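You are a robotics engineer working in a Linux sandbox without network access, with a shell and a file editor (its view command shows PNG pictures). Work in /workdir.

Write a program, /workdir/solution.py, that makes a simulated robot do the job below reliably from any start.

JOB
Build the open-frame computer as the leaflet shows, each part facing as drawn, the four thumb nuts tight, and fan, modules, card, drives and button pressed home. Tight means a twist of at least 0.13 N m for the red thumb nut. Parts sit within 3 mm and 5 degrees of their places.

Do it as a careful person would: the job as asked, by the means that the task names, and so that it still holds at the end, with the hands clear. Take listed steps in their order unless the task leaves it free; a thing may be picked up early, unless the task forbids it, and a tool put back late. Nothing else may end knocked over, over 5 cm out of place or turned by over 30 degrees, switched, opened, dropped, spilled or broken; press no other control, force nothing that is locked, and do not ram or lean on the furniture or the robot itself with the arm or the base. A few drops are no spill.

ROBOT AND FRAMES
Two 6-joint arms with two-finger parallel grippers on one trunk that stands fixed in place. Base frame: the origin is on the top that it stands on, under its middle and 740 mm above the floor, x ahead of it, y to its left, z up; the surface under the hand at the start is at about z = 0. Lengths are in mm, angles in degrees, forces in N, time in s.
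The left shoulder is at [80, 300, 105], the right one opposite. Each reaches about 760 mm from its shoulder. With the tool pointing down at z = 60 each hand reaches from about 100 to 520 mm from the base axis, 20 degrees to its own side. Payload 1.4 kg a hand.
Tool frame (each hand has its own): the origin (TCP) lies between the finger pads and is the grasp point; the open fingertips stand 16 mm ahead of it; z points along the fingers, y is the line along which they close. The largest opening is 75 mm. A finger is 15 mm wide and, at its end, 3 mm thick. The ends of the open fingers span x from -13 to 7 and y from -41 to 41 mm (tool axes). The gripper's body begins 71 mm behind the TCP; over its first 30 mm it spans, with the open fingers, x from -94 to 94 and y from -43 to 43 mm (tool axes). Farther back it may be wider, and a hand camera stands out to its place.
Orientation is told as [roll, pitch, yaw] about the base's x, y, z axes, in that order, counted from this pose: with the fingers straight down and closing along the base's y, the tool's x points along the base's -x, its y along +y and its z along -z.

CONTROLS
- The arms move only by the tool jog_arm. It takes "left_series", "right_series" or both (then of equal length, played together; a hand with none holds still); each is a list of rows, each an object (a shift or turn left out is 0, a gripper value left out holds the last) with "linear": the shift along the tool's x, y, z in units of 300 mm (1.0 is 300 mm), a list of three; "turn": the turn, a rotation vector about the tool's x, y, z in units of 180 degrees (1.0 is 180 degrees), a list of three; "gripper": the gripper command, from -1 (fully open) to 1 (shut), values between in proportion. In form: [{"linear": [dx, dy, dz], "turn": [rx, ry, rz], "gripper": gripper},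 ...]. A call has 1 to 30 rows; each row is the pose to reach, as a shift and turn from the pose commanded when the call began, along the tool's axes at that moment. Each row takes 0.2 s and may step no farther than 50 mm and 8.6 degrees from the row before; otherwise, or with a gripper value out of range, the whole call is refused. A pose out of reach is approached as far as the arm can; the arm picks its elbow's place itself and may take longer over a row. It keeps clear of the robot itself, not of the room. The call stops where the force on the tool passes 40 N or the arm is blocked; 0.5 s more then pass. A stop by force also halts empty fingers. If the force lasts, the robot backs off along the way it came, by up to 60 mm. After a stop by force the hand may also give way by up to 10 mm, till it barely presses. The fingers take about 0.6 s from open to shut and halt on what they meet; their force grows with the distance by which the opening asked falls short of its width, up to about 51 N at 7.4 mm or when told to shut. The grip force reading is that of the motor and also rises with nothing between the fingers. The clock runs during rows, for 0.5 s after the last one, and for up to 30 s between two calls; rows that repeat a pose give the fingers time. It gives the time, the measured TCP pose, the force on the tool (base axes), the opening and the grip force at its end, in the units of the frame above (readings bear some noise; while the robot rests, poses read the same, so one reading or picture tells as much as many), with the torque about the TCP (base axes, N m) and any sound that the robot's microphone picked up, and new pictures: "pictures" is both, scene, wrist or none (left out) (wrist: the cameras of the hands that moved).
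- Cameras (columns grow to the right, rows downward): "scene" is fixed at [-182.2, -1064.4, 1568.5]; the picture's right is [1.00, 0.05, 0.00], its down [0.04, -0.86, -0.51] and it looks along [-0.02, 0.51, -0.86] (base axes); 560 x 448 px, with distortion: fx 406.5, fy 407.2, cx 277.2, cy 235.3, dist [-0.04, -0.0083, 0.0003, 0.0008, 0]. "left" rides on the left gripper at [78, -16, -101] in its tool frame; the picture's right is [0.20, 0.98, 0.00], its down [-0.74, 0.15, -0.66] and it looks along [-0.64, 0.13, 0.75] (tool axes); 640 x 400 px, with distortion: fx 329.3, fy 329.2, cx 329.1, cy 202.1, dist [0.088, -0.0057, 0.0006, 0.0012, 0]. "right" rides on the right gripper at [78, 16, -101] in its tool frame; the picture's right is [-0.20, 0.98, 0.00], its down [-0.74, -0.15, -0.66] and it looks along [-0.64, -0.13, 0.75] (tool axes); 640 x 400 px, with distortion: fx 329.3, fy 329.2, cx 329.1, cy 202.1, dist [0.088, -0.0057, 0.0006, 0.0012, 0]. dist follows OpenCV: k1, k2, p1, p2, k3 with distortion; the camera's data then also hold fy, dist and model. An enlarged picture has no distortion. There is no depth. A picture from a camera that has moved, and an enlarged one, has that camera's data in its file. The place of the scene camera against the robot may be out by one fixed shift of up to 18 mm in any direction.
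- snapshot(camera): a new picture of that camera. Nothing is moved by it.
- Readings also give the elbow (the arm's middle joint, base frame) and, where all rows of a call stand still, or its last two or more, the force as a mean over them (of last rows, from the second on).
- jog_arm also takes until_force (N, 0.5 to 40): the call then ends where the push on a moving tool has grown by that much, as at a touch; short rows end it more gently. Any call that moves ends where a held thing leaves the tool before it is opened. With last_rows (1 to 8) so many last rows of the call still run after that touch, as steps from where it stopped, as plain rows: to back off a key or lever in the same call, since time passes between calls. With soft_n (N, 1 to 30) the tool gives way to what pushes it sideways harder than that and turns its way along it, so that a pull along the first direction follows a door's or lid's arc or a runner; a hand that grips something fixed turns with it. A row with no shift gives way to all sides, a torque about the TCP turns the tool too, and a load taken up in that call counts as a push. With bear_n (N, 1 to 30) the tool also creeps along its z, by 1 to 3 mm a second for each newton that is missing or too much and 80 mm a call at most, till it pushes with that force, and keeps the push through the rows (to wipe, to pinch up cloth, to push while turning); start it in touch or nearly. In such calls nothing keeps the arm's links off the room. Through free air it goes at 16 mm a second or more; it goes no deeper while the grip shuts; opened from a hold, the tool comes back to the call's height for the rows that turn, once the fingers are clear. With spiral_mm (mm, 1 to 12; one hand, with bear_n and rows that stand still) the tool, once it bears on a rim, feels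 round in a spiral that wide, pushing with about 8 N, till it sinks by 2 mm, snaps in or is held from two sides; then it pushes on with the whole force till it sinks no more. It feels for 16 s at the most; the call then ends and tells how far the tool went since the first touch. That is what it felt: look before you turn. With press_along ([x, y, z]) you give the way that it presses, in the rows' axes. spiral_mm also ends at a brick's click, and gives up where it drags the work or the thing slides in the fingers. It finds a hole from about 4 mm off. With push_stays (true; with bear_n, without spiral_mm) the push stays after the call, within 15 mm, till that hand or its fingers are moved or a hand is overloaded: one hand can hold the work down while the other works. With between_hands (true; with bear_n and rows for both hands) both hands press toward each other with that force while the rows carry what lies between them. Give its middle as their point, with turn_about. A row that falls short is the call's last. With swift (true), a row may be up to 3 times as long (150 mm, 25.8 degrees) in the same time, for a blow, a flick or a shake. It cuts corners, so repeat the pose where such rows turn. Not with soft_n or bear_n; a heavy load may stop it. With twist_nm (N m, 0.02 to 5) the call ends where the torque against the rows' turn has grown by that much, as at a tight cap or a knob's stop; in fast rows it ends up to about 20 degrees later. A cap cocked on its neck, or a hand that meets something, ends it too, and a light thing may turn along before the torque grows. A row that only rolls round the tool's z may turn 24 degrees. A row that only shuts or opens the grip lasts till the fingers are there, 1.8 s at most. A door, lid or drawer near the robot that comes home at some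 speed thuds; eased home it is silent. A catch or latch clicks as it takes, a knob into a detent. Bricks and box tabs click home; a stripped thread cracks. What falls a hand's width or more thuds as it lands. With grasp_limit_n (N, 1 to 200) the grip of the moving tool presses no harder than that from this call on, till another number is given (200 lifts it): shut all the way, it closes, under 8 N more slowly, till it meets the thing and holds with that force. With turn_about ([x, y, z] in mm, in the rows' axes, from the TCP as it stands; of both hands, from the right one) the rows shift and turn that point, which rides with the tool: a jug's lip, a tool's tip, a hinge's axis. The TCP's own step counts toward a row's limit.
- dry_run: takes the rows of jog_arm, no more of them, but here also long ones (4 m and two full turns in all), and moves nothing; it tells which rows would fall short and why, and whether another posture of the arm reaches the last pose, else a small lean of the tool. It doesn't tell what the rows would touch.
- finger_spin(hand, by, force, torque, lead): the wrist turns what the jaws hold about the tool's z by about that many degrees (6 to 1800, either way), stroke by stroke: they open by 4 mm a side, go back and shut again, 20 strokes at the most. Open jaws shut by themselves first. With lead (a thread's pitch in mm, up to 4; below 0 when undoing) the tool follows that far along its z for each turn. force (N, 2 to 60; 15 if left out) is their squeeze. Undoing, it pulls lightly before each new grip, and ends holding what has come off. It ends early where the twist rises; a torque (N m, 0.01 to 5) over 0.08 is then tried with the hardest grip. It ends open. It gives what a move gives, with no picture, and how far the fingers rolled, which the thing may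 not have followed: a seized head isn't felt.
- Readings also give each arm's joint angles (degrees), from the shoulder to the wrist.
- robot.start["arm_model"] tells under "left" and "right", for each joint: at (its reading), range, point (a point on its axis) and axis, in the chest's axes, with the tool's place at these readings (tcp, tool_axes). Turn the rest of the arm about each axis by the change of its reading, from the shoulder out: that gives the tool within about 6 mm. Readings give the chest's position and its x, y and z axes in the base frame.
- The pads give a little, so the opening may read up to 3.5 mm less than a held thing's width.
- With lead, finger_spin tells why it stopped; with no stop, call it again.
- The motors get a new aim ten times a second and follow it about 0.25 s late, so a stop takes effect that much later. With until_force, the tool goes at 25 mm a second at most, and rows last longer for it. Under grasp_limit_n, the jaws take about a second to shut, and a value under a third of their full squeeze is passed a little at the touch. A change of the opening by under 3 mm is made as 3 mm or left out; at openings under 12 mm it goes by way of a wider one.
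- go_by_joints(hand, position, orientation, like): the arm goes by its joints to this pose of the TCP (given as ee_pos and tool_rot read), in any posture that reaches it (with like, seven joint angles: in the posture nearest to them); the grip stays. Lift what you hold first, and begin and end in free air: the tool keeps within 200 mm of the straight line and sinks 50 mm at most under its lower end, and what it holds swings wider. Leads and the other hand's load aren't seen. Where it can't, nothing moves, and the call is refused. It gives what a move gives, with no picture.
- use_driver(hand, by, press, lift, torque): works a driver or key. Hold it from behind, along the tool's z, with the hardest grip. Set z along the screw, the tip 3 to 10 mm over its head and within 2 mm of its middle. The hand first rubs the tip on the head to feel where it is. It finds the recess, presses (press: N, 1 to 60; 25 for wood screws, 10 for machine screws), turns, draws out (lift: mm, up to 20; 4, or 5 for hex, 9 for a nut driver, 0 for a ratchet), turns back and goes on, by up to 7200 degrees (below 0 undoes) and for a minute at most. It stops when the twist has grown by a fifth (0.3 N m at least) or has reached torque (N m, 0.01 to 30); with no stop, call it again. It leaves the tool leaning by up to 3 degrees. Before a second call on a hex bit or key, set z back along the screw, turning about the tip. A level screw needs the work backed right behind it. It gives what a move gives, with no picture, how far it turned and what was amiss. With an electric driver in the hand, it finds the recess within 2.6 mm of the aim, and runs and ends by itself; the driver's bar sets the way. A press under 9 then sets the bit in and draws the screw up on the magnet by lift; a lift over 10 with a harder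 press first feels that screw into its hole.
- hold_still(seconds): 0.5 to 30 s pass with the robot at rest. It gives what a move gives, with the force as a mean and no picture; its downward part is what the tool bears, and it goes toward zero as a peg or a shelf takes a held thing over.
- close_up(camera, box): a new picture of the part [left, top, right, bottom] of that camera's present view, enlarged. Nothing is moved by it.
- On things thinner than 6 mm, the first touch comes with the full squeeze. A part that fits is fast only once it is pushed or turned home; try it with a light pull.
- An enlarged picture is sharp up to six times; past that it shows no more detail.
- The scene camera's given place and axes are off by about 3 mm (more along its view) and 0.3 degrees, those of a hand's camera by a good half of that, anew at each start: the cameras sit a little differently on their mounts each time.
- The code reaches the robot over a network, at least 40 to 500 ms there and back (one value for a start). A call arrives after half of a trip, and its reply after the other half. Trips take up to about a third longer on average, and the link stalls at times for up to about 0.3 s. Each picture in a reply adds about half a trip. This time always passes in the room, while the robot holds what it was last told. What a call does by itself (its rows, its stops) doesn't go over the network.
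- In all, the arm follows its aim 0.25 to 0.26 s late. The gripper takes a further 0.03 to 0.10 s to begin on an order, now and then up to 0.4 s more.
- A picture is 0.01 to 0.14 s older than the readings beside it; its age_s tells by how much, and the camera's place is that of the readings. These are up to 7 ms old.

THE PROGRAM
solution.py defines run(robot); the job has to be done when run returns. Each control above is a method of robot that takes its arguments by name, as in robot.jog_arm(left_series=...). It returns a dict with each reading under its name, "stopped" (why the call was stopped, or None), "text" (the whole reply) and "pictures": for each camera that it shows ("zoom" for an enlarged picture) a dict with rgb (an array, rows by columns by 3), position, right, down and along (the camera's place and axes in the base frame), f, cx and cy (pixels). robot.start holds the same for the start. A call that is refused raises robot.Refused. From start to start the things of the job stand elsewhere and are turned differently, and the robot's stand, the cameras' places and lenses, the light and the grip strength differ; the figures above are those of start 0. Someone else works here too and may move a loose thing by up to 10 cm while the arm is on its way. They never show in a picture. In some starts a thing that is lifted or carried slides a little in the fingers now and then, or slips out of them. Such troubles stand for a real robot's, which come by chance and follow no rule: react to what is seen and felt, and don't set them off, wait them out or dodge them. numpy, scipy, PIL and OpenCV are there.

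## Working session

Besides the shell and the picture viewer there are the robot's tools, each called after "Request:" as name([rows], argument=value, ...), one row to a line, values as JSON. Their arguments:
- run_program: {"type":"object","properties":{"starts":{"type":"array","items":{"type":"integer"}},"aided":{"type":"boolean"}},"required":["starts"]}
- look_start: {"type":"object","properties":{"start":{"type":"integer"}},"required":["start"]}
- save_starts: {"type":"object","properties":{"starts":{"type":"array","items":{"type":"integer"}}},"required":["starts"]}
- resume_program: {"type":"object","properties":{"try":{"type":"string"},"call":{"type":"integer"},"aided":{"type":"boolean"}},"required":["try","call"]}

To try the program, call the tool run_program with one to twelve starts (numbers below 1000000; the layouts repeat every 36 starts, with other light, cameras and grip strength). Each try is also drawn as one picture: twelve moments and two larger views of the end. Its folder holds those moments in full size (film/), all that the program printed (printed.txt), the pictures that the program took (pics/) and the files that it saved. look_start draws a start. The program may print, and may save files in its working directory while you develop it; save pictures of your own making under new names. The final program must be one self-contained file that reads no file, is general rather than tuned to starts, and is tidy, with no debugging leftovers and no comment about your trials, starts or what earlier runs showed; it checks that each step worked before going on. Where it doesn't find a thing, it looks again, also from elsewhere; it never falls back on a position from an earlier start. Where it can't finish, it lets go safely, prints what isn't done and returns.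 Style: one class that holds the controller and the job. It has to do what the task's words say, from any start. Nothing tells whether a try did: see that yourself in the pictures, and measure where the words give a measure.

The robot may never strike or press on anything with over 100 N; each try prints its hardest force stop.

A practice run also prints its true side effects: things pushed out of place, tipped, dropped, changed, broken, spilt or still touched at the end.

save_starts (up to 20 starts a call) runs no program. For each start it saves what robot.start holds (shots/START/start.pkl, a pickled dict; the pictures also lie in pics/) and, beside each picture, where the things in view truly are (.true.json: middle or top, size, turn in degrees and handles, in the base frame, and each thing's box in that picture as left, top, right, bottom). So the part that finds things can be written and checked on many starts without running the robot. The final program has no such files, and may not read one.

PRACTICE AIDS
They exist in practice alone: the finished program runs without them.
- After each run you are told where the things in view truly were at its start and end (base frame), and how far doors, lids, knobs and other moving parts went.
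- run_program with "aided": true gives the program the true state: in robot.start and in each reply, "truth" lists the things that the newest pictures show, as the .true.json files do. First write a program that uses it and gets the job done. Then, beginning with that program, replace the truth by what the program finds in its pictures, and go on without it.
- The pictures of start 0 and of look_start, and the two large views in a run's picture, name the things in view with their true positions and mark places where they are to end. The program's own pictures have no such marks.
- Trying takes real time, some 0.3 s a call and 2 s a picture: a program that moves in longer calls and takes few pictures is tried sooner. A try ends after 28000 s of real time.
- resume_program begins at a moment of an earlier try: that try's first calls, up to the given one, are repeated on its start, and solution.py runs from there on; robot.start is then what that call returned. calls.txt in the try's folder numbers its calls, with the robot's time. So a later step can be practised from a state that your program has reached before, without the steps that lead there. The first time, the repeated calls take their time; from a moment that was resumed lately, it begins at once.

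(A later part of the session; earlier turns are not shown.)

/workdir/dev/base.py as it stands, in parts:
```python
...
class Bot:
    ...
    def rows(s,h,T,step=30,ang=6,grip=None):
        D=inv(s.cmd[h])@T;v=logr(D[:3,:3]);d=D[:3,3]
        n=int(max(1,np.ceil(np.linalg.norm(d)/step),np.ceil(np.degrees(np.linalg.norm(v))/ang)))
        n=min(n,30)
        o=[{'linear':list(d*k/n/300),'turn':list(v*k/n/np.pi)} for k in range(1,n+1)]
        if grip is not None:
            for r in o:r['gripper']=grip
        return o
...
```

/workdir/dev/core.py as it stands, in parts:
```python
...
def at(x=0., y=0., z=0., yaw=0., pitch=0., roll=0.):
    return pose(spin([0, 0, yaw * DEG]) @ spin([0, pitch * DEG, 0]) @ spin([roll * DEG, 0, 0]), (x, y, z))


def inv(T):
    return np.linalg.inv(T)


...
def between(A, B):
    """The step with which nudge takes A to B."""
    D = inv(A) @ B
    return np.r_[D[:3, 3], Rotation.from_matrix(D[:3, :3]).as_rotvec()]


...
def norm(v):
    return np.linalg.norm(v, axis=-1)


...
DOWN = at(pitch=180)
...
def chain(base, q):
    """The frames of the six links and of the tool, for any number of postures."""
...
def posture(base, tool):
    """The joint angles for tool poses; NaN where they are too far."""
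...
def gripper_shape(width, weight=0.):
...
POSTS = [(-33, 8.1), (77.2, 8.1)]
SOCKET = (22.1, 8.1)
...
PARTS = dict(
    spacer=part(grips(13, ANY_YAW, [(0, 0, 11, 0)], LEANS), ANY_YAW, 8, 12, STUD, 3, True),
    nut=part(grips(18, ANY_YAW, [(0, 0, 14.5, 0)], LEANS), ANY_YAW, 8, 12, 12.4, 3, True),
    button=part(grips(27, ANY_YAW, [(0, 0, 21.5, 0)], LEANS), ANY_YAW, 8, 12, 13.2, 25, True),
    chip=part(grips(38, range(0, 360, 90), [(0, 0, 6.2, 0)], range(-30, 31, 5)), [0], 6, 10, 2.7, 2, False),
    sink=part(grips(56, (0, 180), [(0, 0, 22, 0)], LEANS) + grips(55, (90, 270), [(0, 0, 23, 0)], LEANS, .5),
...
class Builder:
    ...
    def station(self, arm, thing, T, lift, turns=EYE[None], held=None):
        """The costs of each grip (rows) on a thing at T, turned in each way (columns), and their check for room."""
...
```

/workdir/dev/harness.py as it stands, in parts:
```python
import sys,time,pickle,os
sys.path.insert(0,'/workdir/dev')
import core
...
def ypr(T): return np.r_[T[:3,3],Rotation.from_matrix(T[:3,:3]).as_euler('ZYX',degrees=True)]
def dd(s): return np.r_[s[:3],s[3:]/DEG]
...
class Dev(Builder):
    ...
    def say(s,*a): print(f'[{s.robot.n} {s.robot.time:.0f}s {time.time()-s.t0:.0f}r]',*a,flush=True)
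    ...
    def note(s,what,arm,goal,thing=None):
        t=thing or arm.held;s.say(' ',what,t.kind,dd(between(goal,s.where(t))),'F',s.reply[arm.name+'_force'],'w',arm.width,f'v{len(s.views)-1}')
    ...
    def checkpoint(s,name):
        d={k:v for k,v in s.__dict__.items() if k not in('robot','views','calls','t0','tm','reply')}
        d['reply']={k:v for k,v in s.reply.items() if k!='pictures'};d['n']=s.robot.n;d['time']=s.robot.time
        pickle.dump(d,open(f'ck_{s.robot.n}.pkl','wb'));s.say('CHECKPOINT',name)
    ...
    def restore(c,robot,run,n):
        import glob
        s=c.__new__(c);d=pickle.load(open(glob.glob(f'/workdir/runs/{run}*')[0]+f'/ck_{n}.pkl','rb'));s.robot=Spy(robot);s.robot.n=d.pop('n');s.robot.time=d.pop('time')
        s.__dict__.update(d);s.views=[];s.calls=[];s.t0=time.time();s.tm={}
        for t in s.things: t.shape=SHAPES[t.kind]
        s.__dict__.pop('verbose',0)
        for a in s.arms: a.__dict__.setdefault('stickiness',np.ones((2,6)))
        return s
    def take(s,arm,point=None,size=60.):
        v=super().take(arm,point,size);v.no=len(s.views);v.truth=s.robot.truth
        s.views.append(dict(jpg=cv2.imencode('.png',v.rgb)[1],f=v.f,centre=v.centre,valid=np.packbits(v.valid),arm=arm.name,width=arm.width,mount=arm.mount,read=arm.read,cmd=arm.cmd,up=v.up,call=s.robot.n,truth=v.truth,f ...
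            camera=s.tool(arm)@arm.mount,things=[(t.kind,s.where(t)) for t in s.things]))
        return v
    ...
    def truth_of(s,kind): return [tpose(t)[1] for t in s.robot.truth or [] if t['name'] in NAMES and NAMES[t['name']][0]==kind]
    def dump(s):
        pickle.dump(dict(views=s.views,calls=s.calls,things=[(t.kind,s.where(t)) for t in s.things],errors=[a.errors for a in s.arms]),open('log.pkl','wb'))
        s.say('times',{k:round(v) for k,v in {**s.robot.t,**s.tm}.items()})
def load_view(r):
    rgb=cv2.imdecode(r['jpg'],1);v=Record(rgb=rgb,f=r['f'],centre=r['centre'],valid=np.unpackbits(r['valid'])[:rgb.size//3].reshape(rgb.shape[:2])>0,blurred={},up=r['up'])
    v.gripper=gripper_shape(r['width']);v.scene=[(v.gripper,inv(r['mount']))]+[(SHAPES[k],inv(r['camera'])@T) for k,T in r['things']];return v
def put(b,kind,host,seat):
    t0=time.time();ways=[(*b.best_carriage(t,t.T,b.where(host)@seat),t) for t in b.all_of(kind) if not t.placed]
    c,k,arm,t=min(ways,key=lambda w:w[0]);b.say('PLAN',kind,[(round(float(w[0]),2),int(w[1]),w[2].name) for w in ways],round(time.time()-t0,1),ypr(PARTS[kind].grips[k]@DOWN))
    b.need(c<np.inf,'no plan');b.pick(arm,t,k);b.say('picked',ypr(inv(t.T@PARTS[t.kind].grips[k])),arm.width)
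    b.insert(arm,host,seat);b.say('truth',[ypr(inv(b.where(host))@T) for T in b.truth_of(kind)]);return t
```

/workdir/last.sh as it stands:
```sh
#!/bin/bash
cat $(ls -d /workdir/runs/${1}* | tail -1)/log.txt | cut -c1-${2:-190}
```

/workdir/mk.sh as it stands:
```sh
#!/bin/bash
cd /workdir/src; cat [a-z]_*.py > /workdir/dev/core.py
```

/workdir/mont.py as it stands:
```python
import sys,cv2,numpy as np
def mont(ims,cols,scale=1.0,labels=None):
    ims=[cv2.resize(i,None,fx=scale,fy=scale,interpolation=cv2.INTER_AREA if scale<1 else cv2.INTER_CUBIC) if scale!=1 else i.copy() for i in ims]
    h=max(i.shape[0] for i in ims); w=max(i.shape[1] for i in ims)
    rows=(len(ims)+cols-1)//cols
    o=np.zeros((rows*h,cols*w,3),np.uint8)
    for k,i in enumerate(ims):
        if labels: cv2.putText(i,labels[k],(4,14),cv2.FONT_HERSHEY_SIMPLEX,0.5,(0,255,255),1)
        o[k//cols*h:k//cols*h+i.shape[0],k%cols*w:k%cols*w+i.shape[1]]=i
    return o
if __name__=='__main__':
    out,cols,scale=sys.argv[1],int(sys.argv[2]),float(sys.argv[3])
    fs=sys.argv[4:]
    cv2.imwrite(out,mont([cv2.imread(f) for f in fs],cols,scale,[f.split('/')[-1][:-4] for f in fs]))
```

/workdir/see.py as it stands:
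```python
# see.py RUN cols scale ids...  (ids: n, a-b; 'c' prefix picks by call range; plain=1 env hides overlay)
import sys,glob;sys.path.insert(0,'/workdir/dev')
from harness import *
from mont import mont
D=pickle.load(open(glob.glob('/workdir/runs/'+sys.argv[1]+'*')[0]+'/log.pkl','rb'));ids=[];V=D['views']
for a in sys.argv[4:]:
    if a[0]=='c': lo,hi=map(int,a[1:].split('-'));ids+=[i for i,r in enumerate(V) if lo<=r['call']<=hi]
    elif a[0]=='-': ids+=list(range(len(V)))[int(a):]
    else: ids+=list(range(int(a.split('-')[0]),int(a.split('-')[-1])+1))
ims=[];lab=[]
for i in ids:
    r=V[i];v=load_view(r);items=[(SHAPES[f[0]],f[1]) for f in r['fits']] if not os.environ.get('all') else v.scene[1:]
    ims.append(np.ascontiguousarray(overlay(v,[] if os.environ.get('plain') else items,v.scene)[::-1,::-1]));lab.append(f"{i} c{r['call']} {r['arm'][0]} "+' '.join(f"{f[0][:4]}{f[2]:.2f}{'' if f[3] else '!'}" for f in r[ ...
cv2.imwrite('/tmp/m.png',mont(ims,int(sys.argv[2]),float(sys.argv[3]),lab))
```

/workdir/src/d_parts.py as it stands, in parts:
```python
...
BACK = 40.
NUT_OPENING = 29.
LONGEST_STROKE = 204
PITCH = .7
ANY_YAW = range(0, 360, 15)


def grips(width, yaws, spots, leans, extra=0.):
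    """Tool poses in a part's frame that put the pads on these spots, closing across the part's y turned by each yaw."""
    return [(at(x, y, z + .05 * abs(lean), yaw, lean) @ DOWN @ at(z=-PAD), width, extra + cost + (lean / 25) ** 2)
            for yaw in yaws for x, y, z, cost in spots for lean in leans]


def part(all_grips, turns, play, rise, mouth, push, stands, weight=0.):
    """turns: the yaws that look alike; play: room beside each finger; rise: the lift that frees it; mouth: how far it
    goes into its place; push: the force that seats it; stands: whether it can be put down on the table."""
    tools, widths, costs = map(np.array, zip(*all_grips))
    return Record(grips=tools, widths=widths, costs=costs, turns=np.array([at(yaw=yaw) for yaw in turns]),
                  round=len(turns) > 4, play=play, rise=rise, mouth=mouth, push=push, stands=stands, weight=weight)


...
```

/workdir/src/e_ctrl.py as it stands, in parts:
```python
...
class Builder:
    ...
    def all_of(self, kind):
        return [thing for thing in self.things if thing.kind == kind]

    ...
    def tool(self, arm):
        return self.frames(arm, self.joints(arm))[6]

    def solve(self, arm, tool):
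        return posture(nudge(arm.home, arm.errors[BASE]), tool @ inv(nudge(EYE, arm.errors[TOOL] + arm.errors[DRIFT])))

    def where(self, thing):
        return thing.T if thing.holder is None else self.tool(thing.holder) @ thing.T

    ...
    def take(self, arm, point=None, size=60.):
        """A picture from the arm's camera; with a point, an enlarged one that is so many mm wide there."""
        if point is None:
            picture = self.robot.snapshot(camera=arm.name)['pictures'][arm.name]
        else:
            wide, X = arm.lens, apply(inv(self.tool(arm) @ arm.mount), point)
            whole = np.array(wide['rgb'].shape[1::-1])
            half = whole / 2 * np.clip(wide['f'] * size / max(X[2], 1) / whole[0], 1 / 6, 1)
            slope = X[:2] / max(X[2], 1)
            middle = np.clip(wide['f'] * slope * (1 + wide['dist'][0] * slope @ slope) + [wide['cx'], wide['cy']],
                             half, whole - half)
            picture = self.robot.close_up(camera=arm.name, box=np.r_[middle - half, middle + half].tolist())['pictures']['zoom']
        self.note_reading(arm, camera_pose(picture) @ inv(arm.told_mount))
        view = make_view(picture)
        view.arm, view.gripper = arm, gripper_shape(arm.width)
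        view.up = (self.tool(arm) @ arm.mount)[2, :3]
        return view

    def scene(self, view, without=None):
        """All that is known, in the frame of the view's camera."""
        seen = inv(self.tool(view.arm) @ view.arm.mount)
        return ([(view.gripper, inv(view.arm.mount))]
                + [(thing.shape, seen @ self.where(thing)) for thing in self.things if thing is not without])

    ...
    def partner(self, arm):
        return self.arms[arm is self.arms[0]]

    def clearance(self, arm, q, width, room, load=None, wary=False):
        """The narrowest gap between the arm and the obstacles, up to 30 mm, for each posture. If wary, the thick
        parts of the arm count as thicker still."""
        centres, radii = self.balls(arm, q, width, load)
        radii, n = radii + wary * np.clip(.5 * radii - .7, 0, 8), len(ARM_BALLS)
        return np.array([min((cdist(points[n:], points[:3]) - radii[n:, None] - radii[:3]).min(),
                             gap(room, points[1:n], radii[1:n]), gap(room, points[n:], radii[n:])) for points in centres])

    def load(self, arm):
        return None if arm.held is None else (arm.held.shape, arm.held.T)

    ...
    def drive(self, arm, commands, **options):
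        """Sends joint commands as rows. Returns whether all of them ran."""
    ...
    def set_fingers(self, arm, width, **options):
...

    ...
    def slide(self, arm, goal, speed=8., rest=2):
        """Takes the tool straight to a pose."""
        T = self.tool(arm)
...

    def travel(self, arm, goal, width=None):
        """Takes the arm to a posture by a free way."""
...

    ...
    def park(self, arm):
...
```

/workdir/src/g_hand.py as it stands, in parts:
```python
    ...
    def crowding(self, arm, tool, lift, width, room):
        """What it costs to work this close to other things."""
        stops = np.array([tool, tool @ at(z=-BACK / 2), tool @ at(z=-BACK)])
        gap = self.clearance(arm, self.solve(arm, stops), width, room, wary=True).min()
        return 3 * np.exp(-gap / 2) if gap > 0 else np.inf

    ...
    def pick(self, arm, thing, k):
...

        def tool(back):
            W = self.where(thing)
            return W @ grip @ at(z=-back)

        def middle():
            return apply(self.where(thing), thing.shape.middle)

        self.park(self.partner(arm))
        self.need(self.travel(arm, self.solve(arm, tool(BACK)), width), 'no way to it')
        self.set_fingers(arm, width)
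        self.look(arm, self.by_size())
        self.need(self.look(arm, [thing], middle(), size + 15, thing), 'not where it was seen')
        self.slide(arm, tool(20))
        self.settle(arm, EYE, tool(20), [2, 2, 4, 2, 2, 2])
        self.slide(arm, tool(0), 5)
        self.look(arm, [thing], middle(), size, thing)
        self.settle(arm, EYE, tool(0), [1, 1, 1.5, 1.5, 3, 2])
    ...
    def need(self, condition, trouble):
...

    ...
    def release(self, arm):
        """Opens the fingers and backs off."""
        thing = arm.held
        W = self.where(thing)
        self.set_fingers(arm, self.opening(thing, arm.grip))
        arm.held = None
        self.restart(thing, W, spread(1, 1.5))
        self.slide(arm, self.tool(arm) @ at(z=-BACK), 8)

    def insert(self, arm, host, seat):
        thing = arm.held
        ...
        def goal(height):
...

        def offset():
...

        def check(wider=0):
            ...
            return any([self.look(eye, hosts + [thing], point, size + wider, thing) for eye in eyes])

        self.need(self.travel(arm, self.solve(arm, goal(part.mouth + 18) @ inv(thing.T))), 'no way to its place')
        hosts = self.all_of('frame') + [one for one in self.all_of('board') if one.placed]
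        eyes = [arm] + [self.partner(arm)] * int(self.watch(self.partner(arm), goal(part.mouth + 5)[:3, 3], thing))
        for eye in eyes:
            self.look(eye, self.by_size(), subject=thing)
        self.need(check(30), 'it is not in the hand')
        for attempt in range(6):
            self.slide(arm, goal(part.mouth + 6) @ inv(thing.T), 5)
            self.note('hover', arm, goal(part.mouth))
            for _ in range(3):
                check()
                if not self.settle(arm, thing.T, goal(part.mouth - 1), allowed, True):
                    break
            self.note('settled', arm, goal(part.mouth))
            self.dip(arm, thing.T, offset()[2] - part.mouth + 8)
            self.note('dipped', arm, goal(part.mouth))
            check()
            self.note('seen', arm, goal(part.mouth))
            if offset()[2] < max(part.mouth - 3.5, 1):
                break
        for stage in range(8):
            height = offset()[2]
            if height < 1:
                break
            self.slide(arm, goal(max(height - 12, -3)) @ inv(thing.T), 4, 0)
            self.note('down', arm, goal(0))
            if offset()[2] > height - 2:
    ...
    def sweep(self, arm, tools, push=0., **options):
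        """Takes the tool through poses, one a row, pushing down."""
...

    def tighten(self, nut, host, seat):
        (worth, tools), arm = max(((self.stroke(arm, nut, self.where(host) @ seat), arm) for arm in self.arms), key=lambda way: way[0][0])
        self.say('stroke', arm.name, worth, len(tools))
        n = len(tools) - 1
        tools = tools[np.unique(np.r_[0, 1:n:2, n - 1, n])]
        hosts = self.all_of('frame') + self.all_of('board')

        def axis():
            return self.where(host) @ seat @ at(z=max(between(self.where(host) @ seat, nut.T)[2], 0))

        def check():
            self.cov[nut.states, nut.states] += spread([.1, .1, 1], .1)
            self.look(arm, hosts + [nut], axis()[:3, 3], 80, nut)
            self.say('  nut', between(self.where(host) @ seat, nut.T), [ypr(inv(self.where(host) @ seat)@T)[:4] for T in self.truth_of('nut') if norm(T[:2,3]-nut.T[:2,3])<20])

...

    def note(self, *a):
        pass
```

View /tmp/m.png

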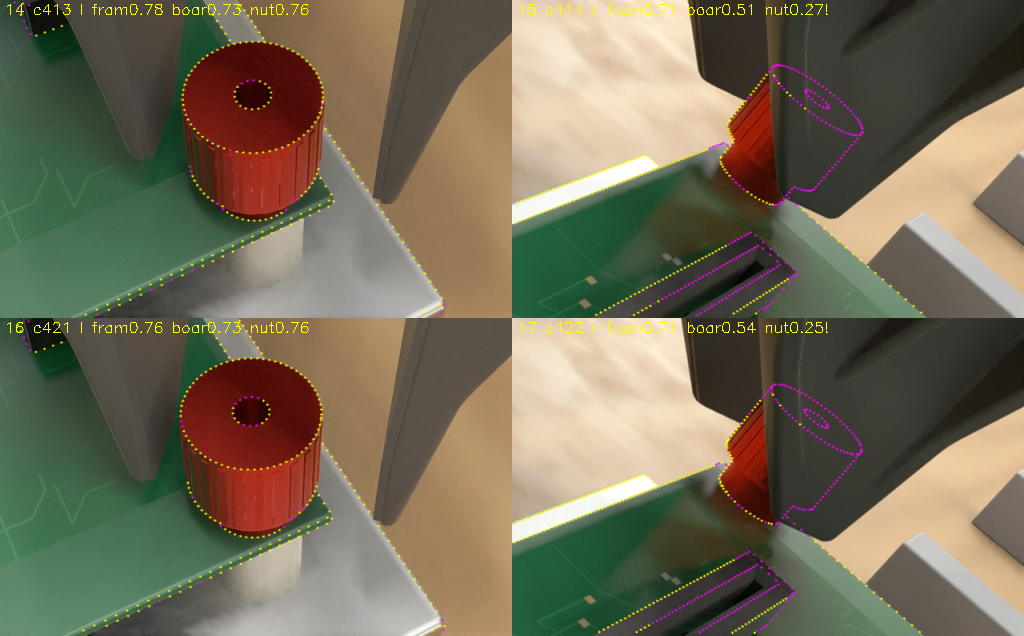

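```bash
cd /workdir
python - <<'E'
p='src/e_ctrl.py';s=open(p).read()
s=s.replace("""        view.arm, view.gripper = arm, gripper_shape(arm.width)
""","""        view.arm, view.grippers = arm, [gripper_shape(each.width) for each in self.arms]
""")
s=s.replace("""        return ([(view.gripper, inv(view.arm.mount))]
""","""        return ([(gripper, seen @ self.tool(arm)) for gripper, arm in zip(view.grippers, self.arms)]
""")
open(p,'w').write(s)
p='dev/harness.py';s=open(p).read()
s=s.replace("camera=s.tool(arm)@arm.mount,things=","camera=s.tool(arm)@arm.mount,other=(s.partner(arm).width,s.tool(s.partner(arm))),things=")
s=s.replace("v.scene=[(v.gripper,inv(r['mount']))]+","v.scene=[(v.gripper,inv(r['mount']))]+([(gripper_shape(r['other'][0]),inv(r['camera'])@r['other'][1])] if 'other' in r else [])+")
s=s.replace("b.say('truth',[ypr(inv(b.where(host))@T) for T in b.truth_of(kind)])","b.say('truth',[ypr(inv(b.where(host))@T)[:4] for T in b.truth_of(kind) if norm(T[:2,3]-t.T[:2,3])<30],'est',ypr(inv(host.T)@t.T),'host z',host.T[2,3])")
open(p,'w').write(s)
p='src/g_hand.py';s=open(p).read()
a=s.index("        self.park(self.partner(arm))\n        self.need(self.travel(arm, self.solve(arm, at(z=25) @ axis()");b=s.index("    def note(self")
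s=s[:a]+'''        def twist():
            self.sweep(arm, axis() @ tools[:1])
            self.set_fingers(arm, 0, grasp_limit_n=38)
            done = 1
            for done in range(2, 12 * (between(self.where(host) @ seat, nut.T)[2] < 1.7)):
                if done >= len(tools) or not self.sweep(arm, axis() @ tools[done - 1:done], 2):
                    break
                self.say('   ', self.reply[arm.name + '_ft_torque'][2])
                if self.reply[arm.name + '_ft_torque'][2] > TIGHT:
                    return True
            self.sweep(arm, axis() @ tools[done - 1:][::-2][::-1], 2)
            nut.T = nut.T @ at(z=-PITCH * (len(tools) - 1) / 60)
            return False

        self.park(self.partner(arm))
        arm.synced = False
        for count in range(int(5400 / worth)):
            if not arm.synced:
                self.need(self.travel(arm, self.solve(arm, at(z=25) @ axis() @ tools[0]), NUT_OPENING), 'no way to it')
                self.set_fingers(arm, NUT_OPENING)
                check()
                self.slide(arm, axis() @ tools[0], 5)
            else:
                self.sweep(arm, axis() @ tools[::2][::-1])
            if count % 3 == 0:
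                check()
            tight = twist()
            self.say('stroke', dd(between(axis() @ tools[-1], self.tool(arm))), self.reply[arm.name + '_force'], self.reply[arm.name + '_ft_torque'])
            self.set_fingers(arm, NUT_OPENING, grasp_limit_n=200)
            if tight or not arm.synced:
                check()
                self.withdraw(arm, 25)
            if tight:
                break

    def withdraw(self, arm, distance):
        """Backs the hand off along its fingers, even where its commanded pose isn't known."""
        if arm.synced:
            self.slide(arm, self.tool(arm) @ at(z=-distance), 8)
        else:
            self.drive(arm, posture(arm.home, np.array([chain(arm.home, arm.cmd)[6] @ at(z=-back) for back in np.linspace(4, distance + 5, 6)])))
            arm.cmd = arm.read

'''+s[b:]
s=s.replace("""        n = len(tools) - 1
        tools = tools[np.unique(np.r_[0, 1:n:2, n - 1, n])]
""","")
s=s.replace("        self.slide(arm, self.tool(arm) @ at(z=-BACK), 8)\n\n    def insert","        self.withdraw(arm, BACK)\n\n    def insert")
open(p,'w').write(s)
p='src/d_parts.py';s=open(p).read()
s=s.replace("PITCH = .7\n","PITCH = .7\nTIGHT = .28\n")
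open(p,'w').write(s)
E
./mk.sh; cat > solution.py <<'E'
import sys; sys.path.insert(0,'/workdir/dev')
from harness import *
def run(robot):
    b=Dev.restore(robot,'025_start21',471);b.cheat=True;b.verbose=1
    try:
        fr=b.all_of('frame')[0];bo=b.all_of('board')[0]
        t=put(b,'chip',bo,at(*SOCKET,2.7));b.checkpoint('chip')
        t=put(b,'sink',bo,at(*SOCKET,7.1));b.checkpoint('sink')
    finally: b.dump()
E
```

```text
(no output)
```

Request:
resume_program(try="025_start21", call=471, aided=true)

```text
start 21: the program crashed; ended at 1057 s after 122 calls; force stops 0; side effects: none; picture: runs/027_start21/film.png
truly, at the start (base frame, mm): open frame middle [304.0, 52.0, 23.0], turned -88.0 degrees; green motherboard middle [305.0, 353.0, 36.0], turned -89.0 degrees; white spacer middle [496.0, -165.0, 8.0], turned 57.0 degrees; white spacer middle [415.0, -162.0, 8.0], turned 138.0 degrees; red thumb nut middle [393.0, -204.0, 10.0], turned -73.0 degrees; red thumb nut middle [389.0, -319.0, 10.0], turned -37.0 degrees; heat sink fan middle [272.0, 607.0, 8.0], turned 88.0 degrees; ram module middle [529.0, 335.0, 21.0], turned -121.0 degrees; ram module middle [562.0, 315.0, 21.0], turned -121.0 degrees; graphics card middle [280.0, -466.0, 42.0], turned -117.0 degrees; solid-state drive middle [409.0, 527.0, 54.0], turned -111.0 degrees; solid-state drive middle [423.0, 565.0, 54.0], turned -111.0 degrees; start button middle [483.0, -120.0, 12.0], turned 91.0 degrees; module stand middle [546.0, 325.0, 5.0], turned -121.0 degrees; card stand middle [283.0, -469.0, 8.0], turned -117.0 degrees; drive stand middle [416.0, 546.0, 11.0], turned -111.0 degrees
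truly, at the end (base frame, mm): open frame middle [304.0, 52.0, 23.0], turned -88.0 degrees; green motherboard middle [302.0, 104.0, 48.0], turned -88.0 degrees; white spacer middle [382.0, 207.0, 24.0], turned 76.0 degrees; cpu chip middle [311.0, 83.0, 39.0], turned -88.0 degrees; heat sink middle [179.0, -282.0, 18.0], turned 96.0 degrees; red thumb nut middle [435.0, 70.0, 10.0], turned -36.0 degrees; red thumb nut middle [382.0, 12.0, 44.0], turned -167.0 degrees; red thumb nut middle [222.0, 196.0, 44.0], turned -42.0 degrees; red thumb nut middle [389.0, -319.0, 10.0], turned -37.0 degrees; heat sink fan middle [272.0, 607.0, 8.0], turned 88.0 degrees; ram module middle [529.0, 335.0, 21.0], turned -121.0 degrees; ram module middle [562.0, 315.0, 21.0], turned -121.0 degrees; graphics card middle [280.0, -466.0, 42.0], turned -117.0 degrees; start button middle [483.0, -120.0, 12.0], turned 91.0 degrees; motherboard rest middle [305.0, 353.0, 10.0], turned -89.0 degrees; module stand middle [546.0, 325.0, 5.0], turned -121.0 degrees
Traceback (most recent call last):
  File "solution.py", line 8, in run
    t=put(b,'sink',bo,at(*SOCKET,7.1));b.checkpoint('sink')
  File "/workdir/dev/harness.py", line 97, in put
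    b.need(c<np.inf,'no plan');b.pick(arm,t,k);b.say('picked',ypr(inv(t.T@PARTS[t.kind].grips[k])),arm.width)
    ~~~~~~^^^^^^^^^^^^^^^^^^^^
  File "/workdir/dev/core.py", line 1077, in need
    raise RuntimeError(trouble)
RuntimeError: no plan
```

```bash
cd /workdir; ./last.sh 027 170
```

```text
[471 911s 0r] PLAN chip [(1.51, 16, 'right')] 0.1 [ -0.    -2.33  15.64  90.   -15.     0.  ]
[484 933s 6r]    settle 3 3 [-0.81  1.2   0.02 -0.19  0.12 -0.18] -> [-0.37  0.15  0.28  0.01  0.32  0.03]
[487 936s 7r] picked [-0.42  0.04 -0.23  0.06  0.48  0.28] 36.2
[495 955s 17r]   hover chip [-0.93 -1.77  4.34 -0.31 -0.12  0.34] F [-1.2, -1.6, -1.8] w 36.2 v7
[502 963s 21r]    settle 5 5 [-0.55 -1.45  5.19 -0.32 -0.19  0.28] -> [-0.82  0.1   5.69  0.32 -0.22 -0.51]
[504 963s 23r]   settled chip [-0.44  0.77  4.55  0.37 -0.31 -0.56] F [0.7, 1.3, 0.6] w 36.2 v11
[505 967s 25r]   dipped chip [-0.22 -0.29 -1.35 -0.16 -0.97 -0.51] F [-1.7, -3.2, 3.0] w 36.2 v11
[507 967s 27r]   seen chip [ 0.2   0.23 -1.13 -0.07 -0.91 -0.53] F [-1.7, -3.2, 3.0] w 36.2 v13
[508 969s 29r]   hover chip [ 0.45 -0.45  0.05 -0.46 -0.8   0.03] F [-0.3, 0.4, -0.6] w 36.2 v13
[513 975s 32r]    settle 3 3 [ 0.09 -0.66  0.69 -0.36 -0.78  0.09] -> [-0.2   0.27  0.99 -0.09 -0.69 -0.97]
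[515 975s 36r]   settled chip [-0.21  0.18 -0.05 -0.05 -0.69 -1.01] F [-0.4, -0.6, -1.1] w 36.2 v17
[516 978s 37r]   dipped chip [-1.12 -1.23 -1.61 -0.24 -0.86 -0.85] F [-2.9, -4.9, 3.6] w 36.2 v17
[518 978s 41r]   seen chip [-0.41 -0.45 -1.08 -0.19 -0.86 -0.87] F [-2.9, -4.9, 3.6] w 36.2 v19
[519 981s 42r]   hover chip [ 0.17 -1.47  2.96 -0.11 -0.32  0.31] F [-1.2, -1.1, -0.8] w 36.2 v19
[523 985s 45r]    settle 2 2 [ 0.38 -1.16  3.77 -0.09 -0.33  0.31] -> [-0.34  0.02  3.94  0.01 -0.03 -0.28]
[526 987s 49r]    settle 1 1 [-0.71 -0.28  3.82  0.06 -0.   -0.29] -> [-0.7  -0.2   3.91 -0.   -0.05 -0.26]
[531 992s 52r]    settle 3 3 [-0.89 -0.21  3.89  0.1  -0.02 -0.29] -> [-0.57  0.17  4.54  0.52 -0.29  0.05]
[531 992s 52r]   settled chip [-0.57  0.17  3.54  0.52 -0.29  0.05] F [-0.1, 0.4, -0.2] w 36.2 v25
[532 994s 53r]   dipped chip [-0.48 -0.7  -1.24  0.19 -0.77  0.04] F [-2.3, -3.3, 3.6] w 36.2 v25
[534 994s 57r]   seen chip [ 0.06  0.19 -0.99  0.23 -0.72  0.04] F [-2.3, -3.3, 3.6] w 36.2 v27
[535 997s 59r]   hover chip [-0.31 -0.89  4.07 -0.19 -0.24 -0.04] F [0.2, -0.1, -0.8] w 36.2 v27
[540 1003s 62r]    settle 3 3 [-0.55 -0.92  4.77 -0.14 -0.23 -0.  ] -> [-0.56  0.02  4.91  0.44 -0.48 -0.65]
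[543 1005s 65r]    settle 1 1 [-0.08  0.61  5.06  0.45 -0.43 -0.71] -> [-0.77  0.26  4.93  0.35 -0.39 -0.75]
[545 1005s 67r]   settled chip [-0.19  0.71  4.08  0.45 -0.41 -0.76] F [0.4, 0.7, -0.2] w 36.2 v33
[546 1008s 69r]   dipped chip [-0.26 -0.2  -1.07 -0.13 -1.16 -0.63] F [-3.4, -5.8, 1.5] w 36.2 v33
[548 1008s 71r]   seen chip [ 0.16  0.12 -1.   -0.04 -1.1  -0.68] F [-3.4, -5.8, 1.5] w 36.2 v35
[549 1010s 72r]   hover chip [ 0.04 -1.11  6.04 -0.18 -0.24  0.16] F [0.4, 0.3, -1.2] w 36.2 v35
[554 1016s 76r]    settle 3 3 [-0.14 -1.34  6.91 -0.13 -0.24  0.19] -> [-1.4   0.21  9.29  0.18  0.05  0.16]
[561 1024s 80r]    settle 5 5 [-1.36 -0.17  9.44  0.23  0.04  0.14] -> [-0.99  0.86 11.28  0.7  -0.38  0.59]
[564 1026s 82r]    settle 1 1 [-0.47  1.39 11.12  0.78 -0.36  0.61] -> [-1.41  0.19 11.25  0.35 -0.08  0.68]
[564 1026s 82r]   settled chip [-1.41  0.19 10.25  0.35 -0.08  0.68] F [-0.5, -0.7, -0.9] w 36.2 v41
[565 1028s 84r]   dipped chip [-0.25 -0.41 -0.51 -0.46 -1.19  0.72] F [-2.9, -3.9, 3.4] w 36.2 v41
[567 1028s 87r]   seen chip [-0.16 -0.34 -0.8  -0.35 -1.22  0.71] F [-2.9, -3.9, 3.4] w 36.2 v43
[568 1032s 89r]   hover chip [ 0.58 -1.45  5.43 -0.2  -0.38  0.41] F [-1.3, -1.0, -0.1] w 36.2 v43
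[576 1041s 94r]    settle 6 6 [ 0.2  -1.36  6.23 -0.05 -0.38  0.37] -> [-0.38  0.49  7.79  0.78 -0.56 -0.09]
[579 1043s 96r]    settle 1 1 [-0.06  1.16  7.92  0.81 -0.55 -0.21] -> [-1.    0.02  7.93  0.43 -0.24 -0.19]
[581 1043s 99r]   settled chip [-0.68  0.38  6.82  0.43 -0.27 -0.21] F [0.1, 0.2, -1.3] w 36.2 v49
[582 1046s 100r]   dipped chip [-0.71 -1.18 -1.49 -0.23 -1.1  -0.01] F [-3.6, -6.4, 1.7] w 36.2 v49
[584 1046s 102r]   seen chip [-0.06 -0.66 -1.05 -0.12 -1.13 -0.08] F [-3.6, -6.4, 1.7] w 36.2 v51
[585 1048s 103r]   down chip [ 0.72  0.78  1.16  0.2  -0.08  0.21] F [2.3, 5.0, 2.2] w 36.2 v51
[586 1050s 105r]   pressed chip [0.36 0.7  1.12 0.37 0.19 0.28] F [3.0, 4.6, 2.5] w 36.2 v51
[589 1052s 109r]   seen chip [ 0.09 -0.05  1.21  0.32  0.24  0.31] F [2.1, 3.6, 1.0] w 36.2 v53
[593 1056s 114r]   released chip [-0.23  0.77  0.53  2.52  0.08  0.39] F [-2.5, -3.6, -1.9] w 50.3 v55
[593 1056s 114r] truth [array([21.65,  9.13,  3.12, -0.05])] est [21.87  8.87  3.23  0.39  0.08  2.52] host z 33.89138139907666
[593 1056s 114r] CHECKPOINT chip
[593 1056s 114r] PLAN sink [(inf, 0, 'left')] 0.0 [ -7.79   0.    29.5    0.   -60.     0.  ]
[593 1056s 114r] times {'go_by_joints': 0, 'jog_arm': 47, 'snapshot': 2, 'close_up': 31, 'route': 0, 'fit': 30}
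```

```bash
cd /workdir; cat > /tmp/a.py <<'E'
import sys; sys.path.insert(0,'/workdir/dev')
from harness import *
class R: start={};Refused=Exception
so=sys.stdout;import os;os.chdir('/tmp')
b=Dev.restore(R,'027_start21',593);sys.stdout=so
t=b.all_of('sink')[0];bo=b.all_of('board')[0];arm=b.arms[1];P=PARTS['sink']
print(ypr(t.T))
tk,c=b.station(arm,t,t.T,17);pt,c2=b.station(arm,t,bo.T@at(*SOCKET,7.1),34,P.turns)
for k in range(len(tk)):
    if tk[k,0]<np.inf or pt[k].min()<np.inf: print(k,ypr(P.grips[k]@DOWN)[3:5],tk[k],pt[k],b.solve(arm,t.T@P.grips[k]), c(k,0) if tk[k,0]<np.inf else '',[c2(k,j) for j in range(2) if pt[k,j]<np.inf])
E
python /tmp/a.py; python see.py 027 3 .7 4 5 6 8 9 52 53 54 55
```

```text
[ 178.04 -283.7     1.03   95.66   -0.16    0.06]
0 [  0. -60.] [inf] [inf  0.] [ -42.04    5.08   51.95   86.12   35.08 -155.02]  [inf]
1 [  0. -50.] [inf] [inf  0.] [ -35.89   -6.88   54.15   82.41   34.46 -143.82]  [np.float64(0.19231059755873195)]
2 [  0. -40.] [inf] [inf  0.] [ -27.25  -18.23   56.     78.3    32.33 -130.21]  [np.float64(0.26782372898634343)]
3 [  0. -30.] [inf] [ inf 0.02] [ -15.56  -27.87   57.49   73.83   27.78 -114.31]  [np.float64(0.3358610008891295)]
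4 [  0. -20.] [0.98] [ inf 0.12] [ -1.01 -34.16  58.55  69.57  20.28 -97.25] inf [np.float64(0.3795304560007224)]
5 [  0. -10.] [0.57] [ inf 1.32] [ 14.73 -35.66  59.07  66.33  10.69 -80.88] inf [np.float64(0.38796821520746805)]
6 [ 0. -0.] [0.43] [inf inf] [ 29.12 -32.24  58.93  64.37   1.1  -66.64] inf []
7 [ 0. 10.] [0.4] [inf inf] [ 40.59 -25.12  57.92  63.73  -6.92 -54.87] inf []
8 [ 0. 20.] [0.41] [inf inf] [ 49.06 -15.69  56.31  63.9  -13.08 -45.23] inf []
9 [ 0. 30.] [0.47] [inf inf] [ 55.1   -5.06  54.18  64.78 -17.71 -37.2 ] inf []
10 [ 0. 40.] [0.56] [inf inf] [ 59.34   6.1   51.59  66.33 -21.24 -30.29] inf []
11 [ 0. 50.] [0.74] [inf inf] [ 62.24  17.38  48.65  68.56 -24.   -24.12] inf []
12 [ 0. 60.] [1.05] [inf inf] [ 64.1   28.56  45.44  71.44 -26.23 -18.4 ] inf []
13 [180. -60.] [inf] [ 0. inf] [ 56.51   5.66  50.59  86.87 -32.62 156.6 ]  [inf]
14 [180. -50.] [inf] [ 0. inf] [ 50.75  -6.05  53.06  83.2  -32.02 146.34]  [np.float64(0.19231059755873195)]
15 [180. -40.] [inf] [ 0. inf] [ 42.61 -17.33  55.22  79.25 -30.08 133.77]  [np.float64(0.26782372898634343)]
16 [180. -30.] [inf] [0.02  inf] [ 31.42 -27.22  57.06  75.   -25.97 118.74]  [np.float64(0.3358610008891295)]
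17 [180. -20.] [1.12] [0.12  inf] [ 17.08 -34.19  58.51  70.86 -19.   101.96] inf [np.float64(0.3795304560007224)]
18 [180. -10.] [0.66] [1.32  inf] [  0.97 -36.58  59.45  67.55  -9.7   85.14] inf [np.float64(0.38796821520746805)]
19 [180.  -0.] [0.49] [inf inf] [-14.23 -33.87  59.76  65.4   -0.08  70.03] inf []
20 [180.  10.] [0.44] [inf inf] [-26.54 -27.04  59.2   64.49   8.08  57.37] inf []
21 [180.  20.] [0.44] [inf inf] [-35.64 -17.57  58.    64.28  14.31  47.01] inf []
22 [180.  30.] [0.47] [inf inf] [-42.09  -6.67  56.2   64.68  18.95  38.44] inf []
23 [180.  40.] [0.53] [inf inf] [-46.58   4.87  53.88  65.75  22.45  31.13] inf []
24 [180.  50.] [0.65] [inf inf] [-49.62  16.57  51.11  67.53  25.18  24.67] inf []
25 [180.  60.] [0.87] [inf inf] [-51.54  28.16  47.99  70.03  27.37  18.72] inf []
26 [ 90. -60.] [inf] [0.04  inf] [   7.3    21.16   33.76   96.52    1.43 -179.62]  [np.float64(0.07016830008513354)]
27 [ 90. -50.] [inf] [0.01  inf] [   7.41   10.96   38.64   91.83    1.45 -179.29]  [np.float64(0.07016830008512706)]
28 [ 90. -40.] [inf] [0.03  inf] [   7.59    0.25   43.73   87.44    1.44 -178.9 ]  [np.float64(0.06982359243353697)]
29 [ 90. -30.] [inf] [0.09  inf] [   7.87  -11.06   48.95   83.52    1.39 -178.42]  [np.float64(0.06885108541950774)]
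30 [ 90. -20.] [inf] [0.36  inf] [   8.32  -23.1    54.17   80.33    1.28 -177.76]  [np.float64(0.06762979421764377)]
31 [ 90. -10.] [inf] [1.91  inf] [   9.11  -36.05   59.27   78.18    1.05 -176.79]  [np.float64(0.06657883037190361)]
34 [90. 20.] [inf] [ inf 1.59] [  36.6   -80.91   71.21   83.41   -9.03 -150.34]  [np.float64(0.07249172435010814)]
35 [90. 30.] [inf] [ inf 1.19] [163.9  -57.11  76.56  97.22 -10.63 -19.17]  [np.float64(0.0824154259527233)]
36 [90. 40.] [inf] [ inf 1.01] [176.05 -36.55  79.88  84.77  -6.39  -7.28]  [np.float64(0.08241542595272477)]
37 [90. 50.] [inf] [ inf 1.02] [178.88 -12.84  80.97  70.2   -5.46  -4.15]  [np.float64(0.27555005143297295)]
38 [90. 60.] [inf] [ inf 1.35] [179.93  11.12  79.61  57.68  -5.22  -2.57]  [inf]
39 [-90. -60.] [inf] [ inf 0.04] [176.14 -37.48  79.63 106.24  -8.62 175.46]  [np.float64(0.07016830008513229)]
40 [-90. -50.] [inf] [ inf 0.01] [ 30.49 -98.48  72.76  69.53 -17.9   17.26]  [np.float64(0.07016830008512681)]
41 [-90. -40.] [inf] [ inf 0.03] [ 10.56 -81.94  70.89  62.32  -2.5    4.09]  [np.float64(0.06982359243353703)]
42 [-90. -30.] [0.58] [ inf 0.09] [  8.29 -65.17  67.72  58.66  -0.67   2.48] inf [np.float64(0.06885108541950792)]
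43 [-90. -20.] [0.18] [ inf 0.36] [  7.46 -49.79  63.71  57.28   0.02   1.8 ] inf [np.float64(0.06762979421764605)]
44 [-90. -10.] [0.18] [ inf 1.91] [  7.06 -35.7   59.15  57.75   0.37   1.39] inf [np.float64(0.06657883037190385)]
45 [-90.  -0.] [0.23] [inf inf] [  6.84 -22.68  54.24  59.64   0.58   1.1 ] inf []
46 [-90.  10.] [0.33] [inf inf] [  6.72 -10.64  48.99  62.85   0.72   0.87] inf []
47 [-90.  20.] [0.56] [1.59  inf] [ 6.64  0.67 43.75 66.78  0.82  0.67] inf [np.float64(0.07249172435010814)]
48 [-90.  30.] [1.] [1.19  inf] [ 6.6  11.38 38.62 71.2   0.88  0.5 ] inf [np.float64(0.0824154259527233)]
49 [-90.  40.] [1.9] [1.01  inf] [ 6.59 21.58 33.72 75.91  0.93  0.35] inf [np.float64(0.08241542595272477)]
50 [-90.  50.] [inf] [1.02  inf] [ 6.6  31.32 29.13 80.76  0.96  0.2 ]  [np.float64(0.27555005143297295)]
51 [-90.  60.] [inf] [1.35  inf] [ 6.62 40.63 24.94 85.64  0.98  0.06]  [inf]
```

View /tmp/m.png

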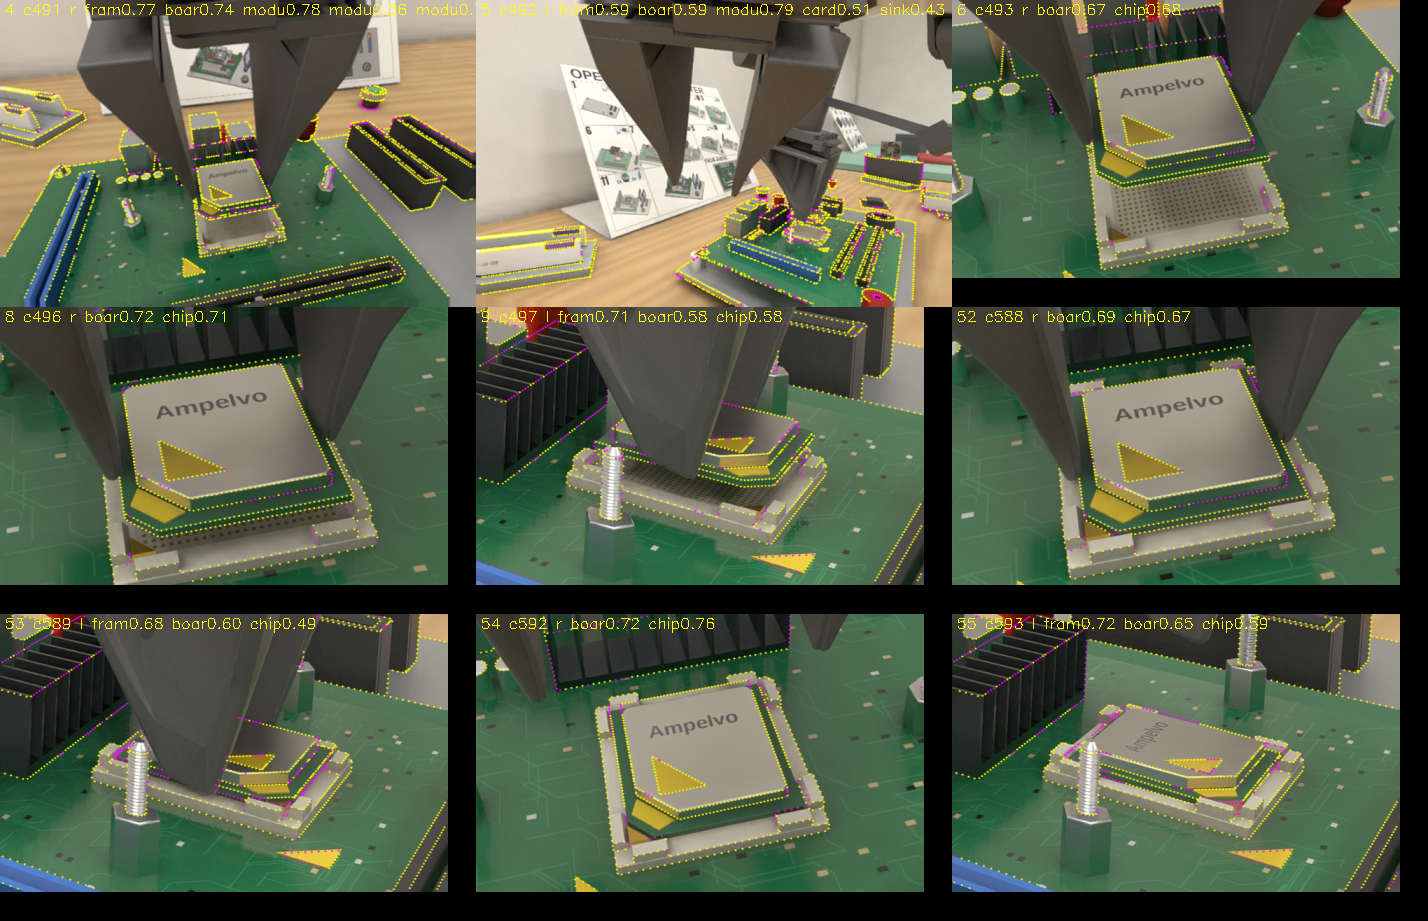

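```bash
cd /workdir; python - <<'E'
import pickle,glob
D=pickle.load(open(glob.glob('runs/027*')[0]+'/log.pkl','rb'))
for i in (0,52,54,55):
  for t in D['views'][i]['truth']:
    if 'chip' in t['name']: print(i,t)
E
cat tab.py; ls shots | wc -l; python - <<'E'
import cv2,numpy as np
a=cv2.imread('/workdir/shots/21/pics/000_scene.png');print(a.shape)
cv2.imwrite('/tmp/m.png',cv2.resize(a[20:330,150:480],None,fx=3.5,fy=3.5,interpolation=cv2.INTER_CUBIC))
E
```

```text
0 {'name': 'cpu chip', 'centre': [282.0, -230.0, 16.0], 'size': [38.0, 38.0, 4.0], 'yaw': -76.0, 'tilt': 0, 'foot_top_z': [14.0, 19.0]}
0 {'name': 'chip stand', 'centre': [282.0, -230.0, 7.0], 'size': [48.0, 48.0, 14.0], 'yaw': -76.0, 'tilt': 0, 'foot_top_z': [0.0, 14.0]}
52 {'name': 'cpu chip', 'centre': [310.0, 83.0, 40.0], 'size': [38.0, 38.0, 4.0], 'yaw': -88.0, 'tilt': 0, 'foot_top_z': [38.0, 43.0]}
54 {'name': 'cpu chip', 'centre': [311.0, 83.0, 39.0], 'size': [38.0, 38.0, 4.0], 'yaw': -88.0, 'tilt': 0, 'foot_top_z': [37.0, 41.0]}
55 {'name': 'cpu chip', 'centre': [311.0, 83.0, 39.0], 'size': [38.0, 38.0, 4.0], 'yaw': -88.0, 'tilt': 0, 'foot_top_z': [37.0, 41.0]}
import json,pickle,glob,sys
import numpy as np
for s in range(38):
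    d=pickle.load(open(f'shots/{s}/start.pkl','rb'))
    th={}
    for c in ['scene','left','right']:
        for t in json.load(open(f'shots/{s}/pics/000_{c}.true.json'))['things']:
            th[(t['name'],tuple(t['centre']))]=t
    print('==',s,'L',d['left_ee_pos'],'R',d['right_ee_pos'],'cam',d['pictures']['scene']['position'],d['pictures']['scene']['rgb'].shape,d['pictures']['scene']['f'])
    print('   ','; '.join(f"{t['name'].split()[-1] if 'stand' not in t['name'] else t['name']} {int(t['centre'][0])},{int(t['centre'][1])}@{int(t['yaw'])}" for k,t in sorted(th.items())))
38
(448, 560, 3)
```

View /tmp/m.png

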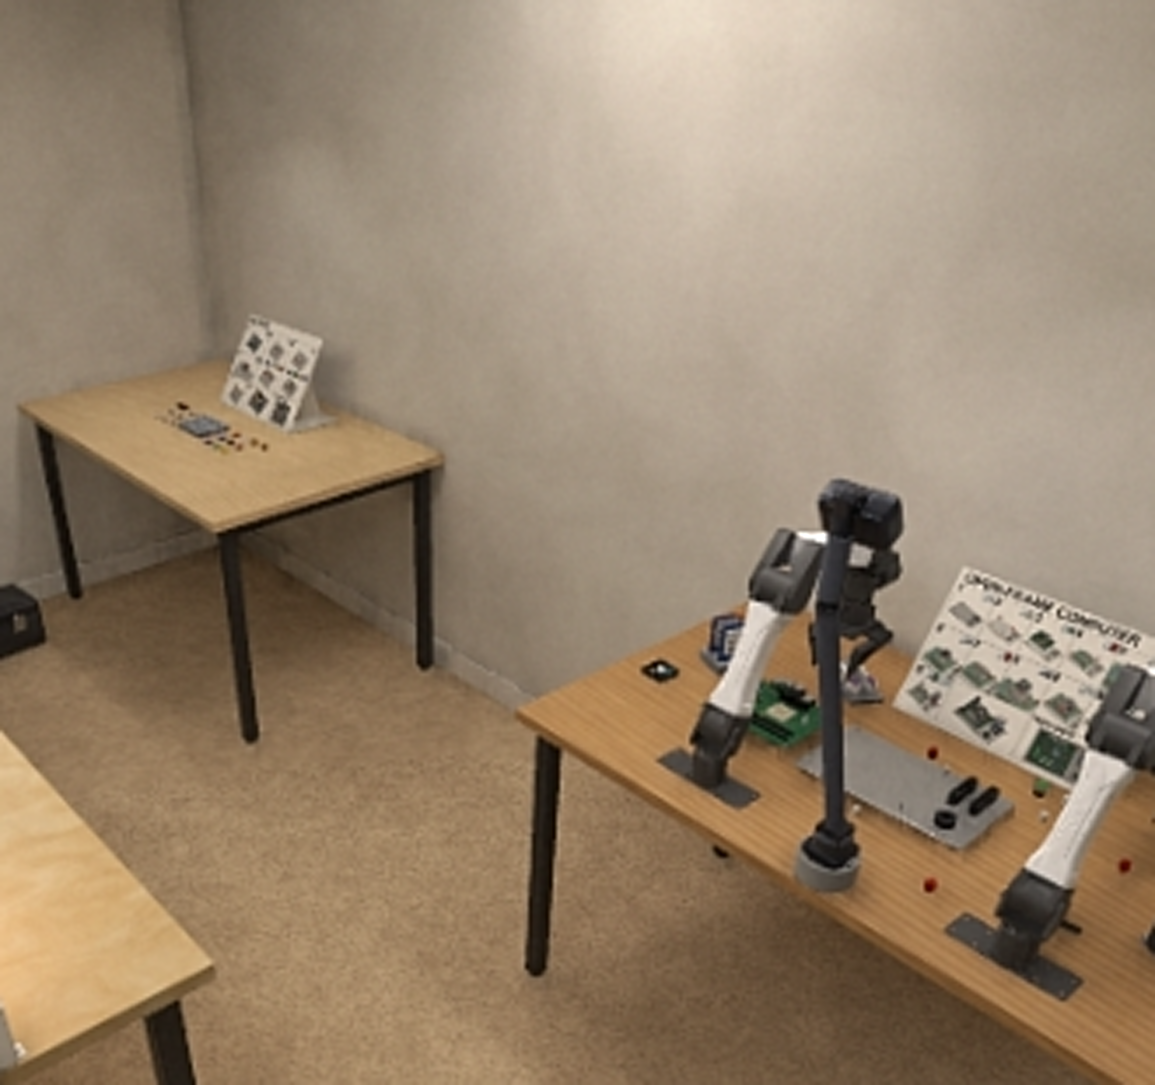

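```bash
cd /workdir; python - <<'E'
p='src/g_hand.py';s=open(p).read()
s=s.replace("""        gap = self.clearance(arm, self.solve(arm, stops), width, room, wary=True).min()
        return 3 * np.exp(-gap / 2) if gap > 0 else np.inf""","""        q = self.solve(arm, stops)
        least = self.clearance(arm, q, width, room, wary=True).min()
        if least > 0:
            return 3 * np.exp(-least / 2)
        return 3 - least if least > -8 and self.clearance(arm, q, width, room).min() > 0 else np.inf""")
s=s.replace("offset()[2] < max(part.mouth - 3.5, 1)","offset()[2] < max(part.mouth - 3.5, 2)")
s=s.replace("for attempt in range(6):\n            self.slide(arm, goal(part.mouth + 6)","for attempt in range(4):\n            self.slide(arm, goal(part.mouth + 6)")
open(p,'w').write(s)
E
./mk.sh; cat > solution.py <<'E'
import sys; sys.path.insert(0,'/workdir/dev')
from harness import *
def run(robot):
    b=Dev.restore(robot,'027_start21',593);b.cheat=True;b.verbose=0
    try:
        fr=b.all_of('frame')[0];bo=b.all_of('board')[0]
        t=put(b,'sink',bo,at(*SOCKET,7.4));b.checkpoint('sink')
        for p in POSTS:
            S=at(*p,12.6);PARTS['nut'].mouth=14
            t=put(b,'nut',bo,S);b.checkpoint('nut on');b.tighten(t,bo,S);b.checkpoint('nut')
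    finally: b.dump()
E
```

```text
(no output)
```

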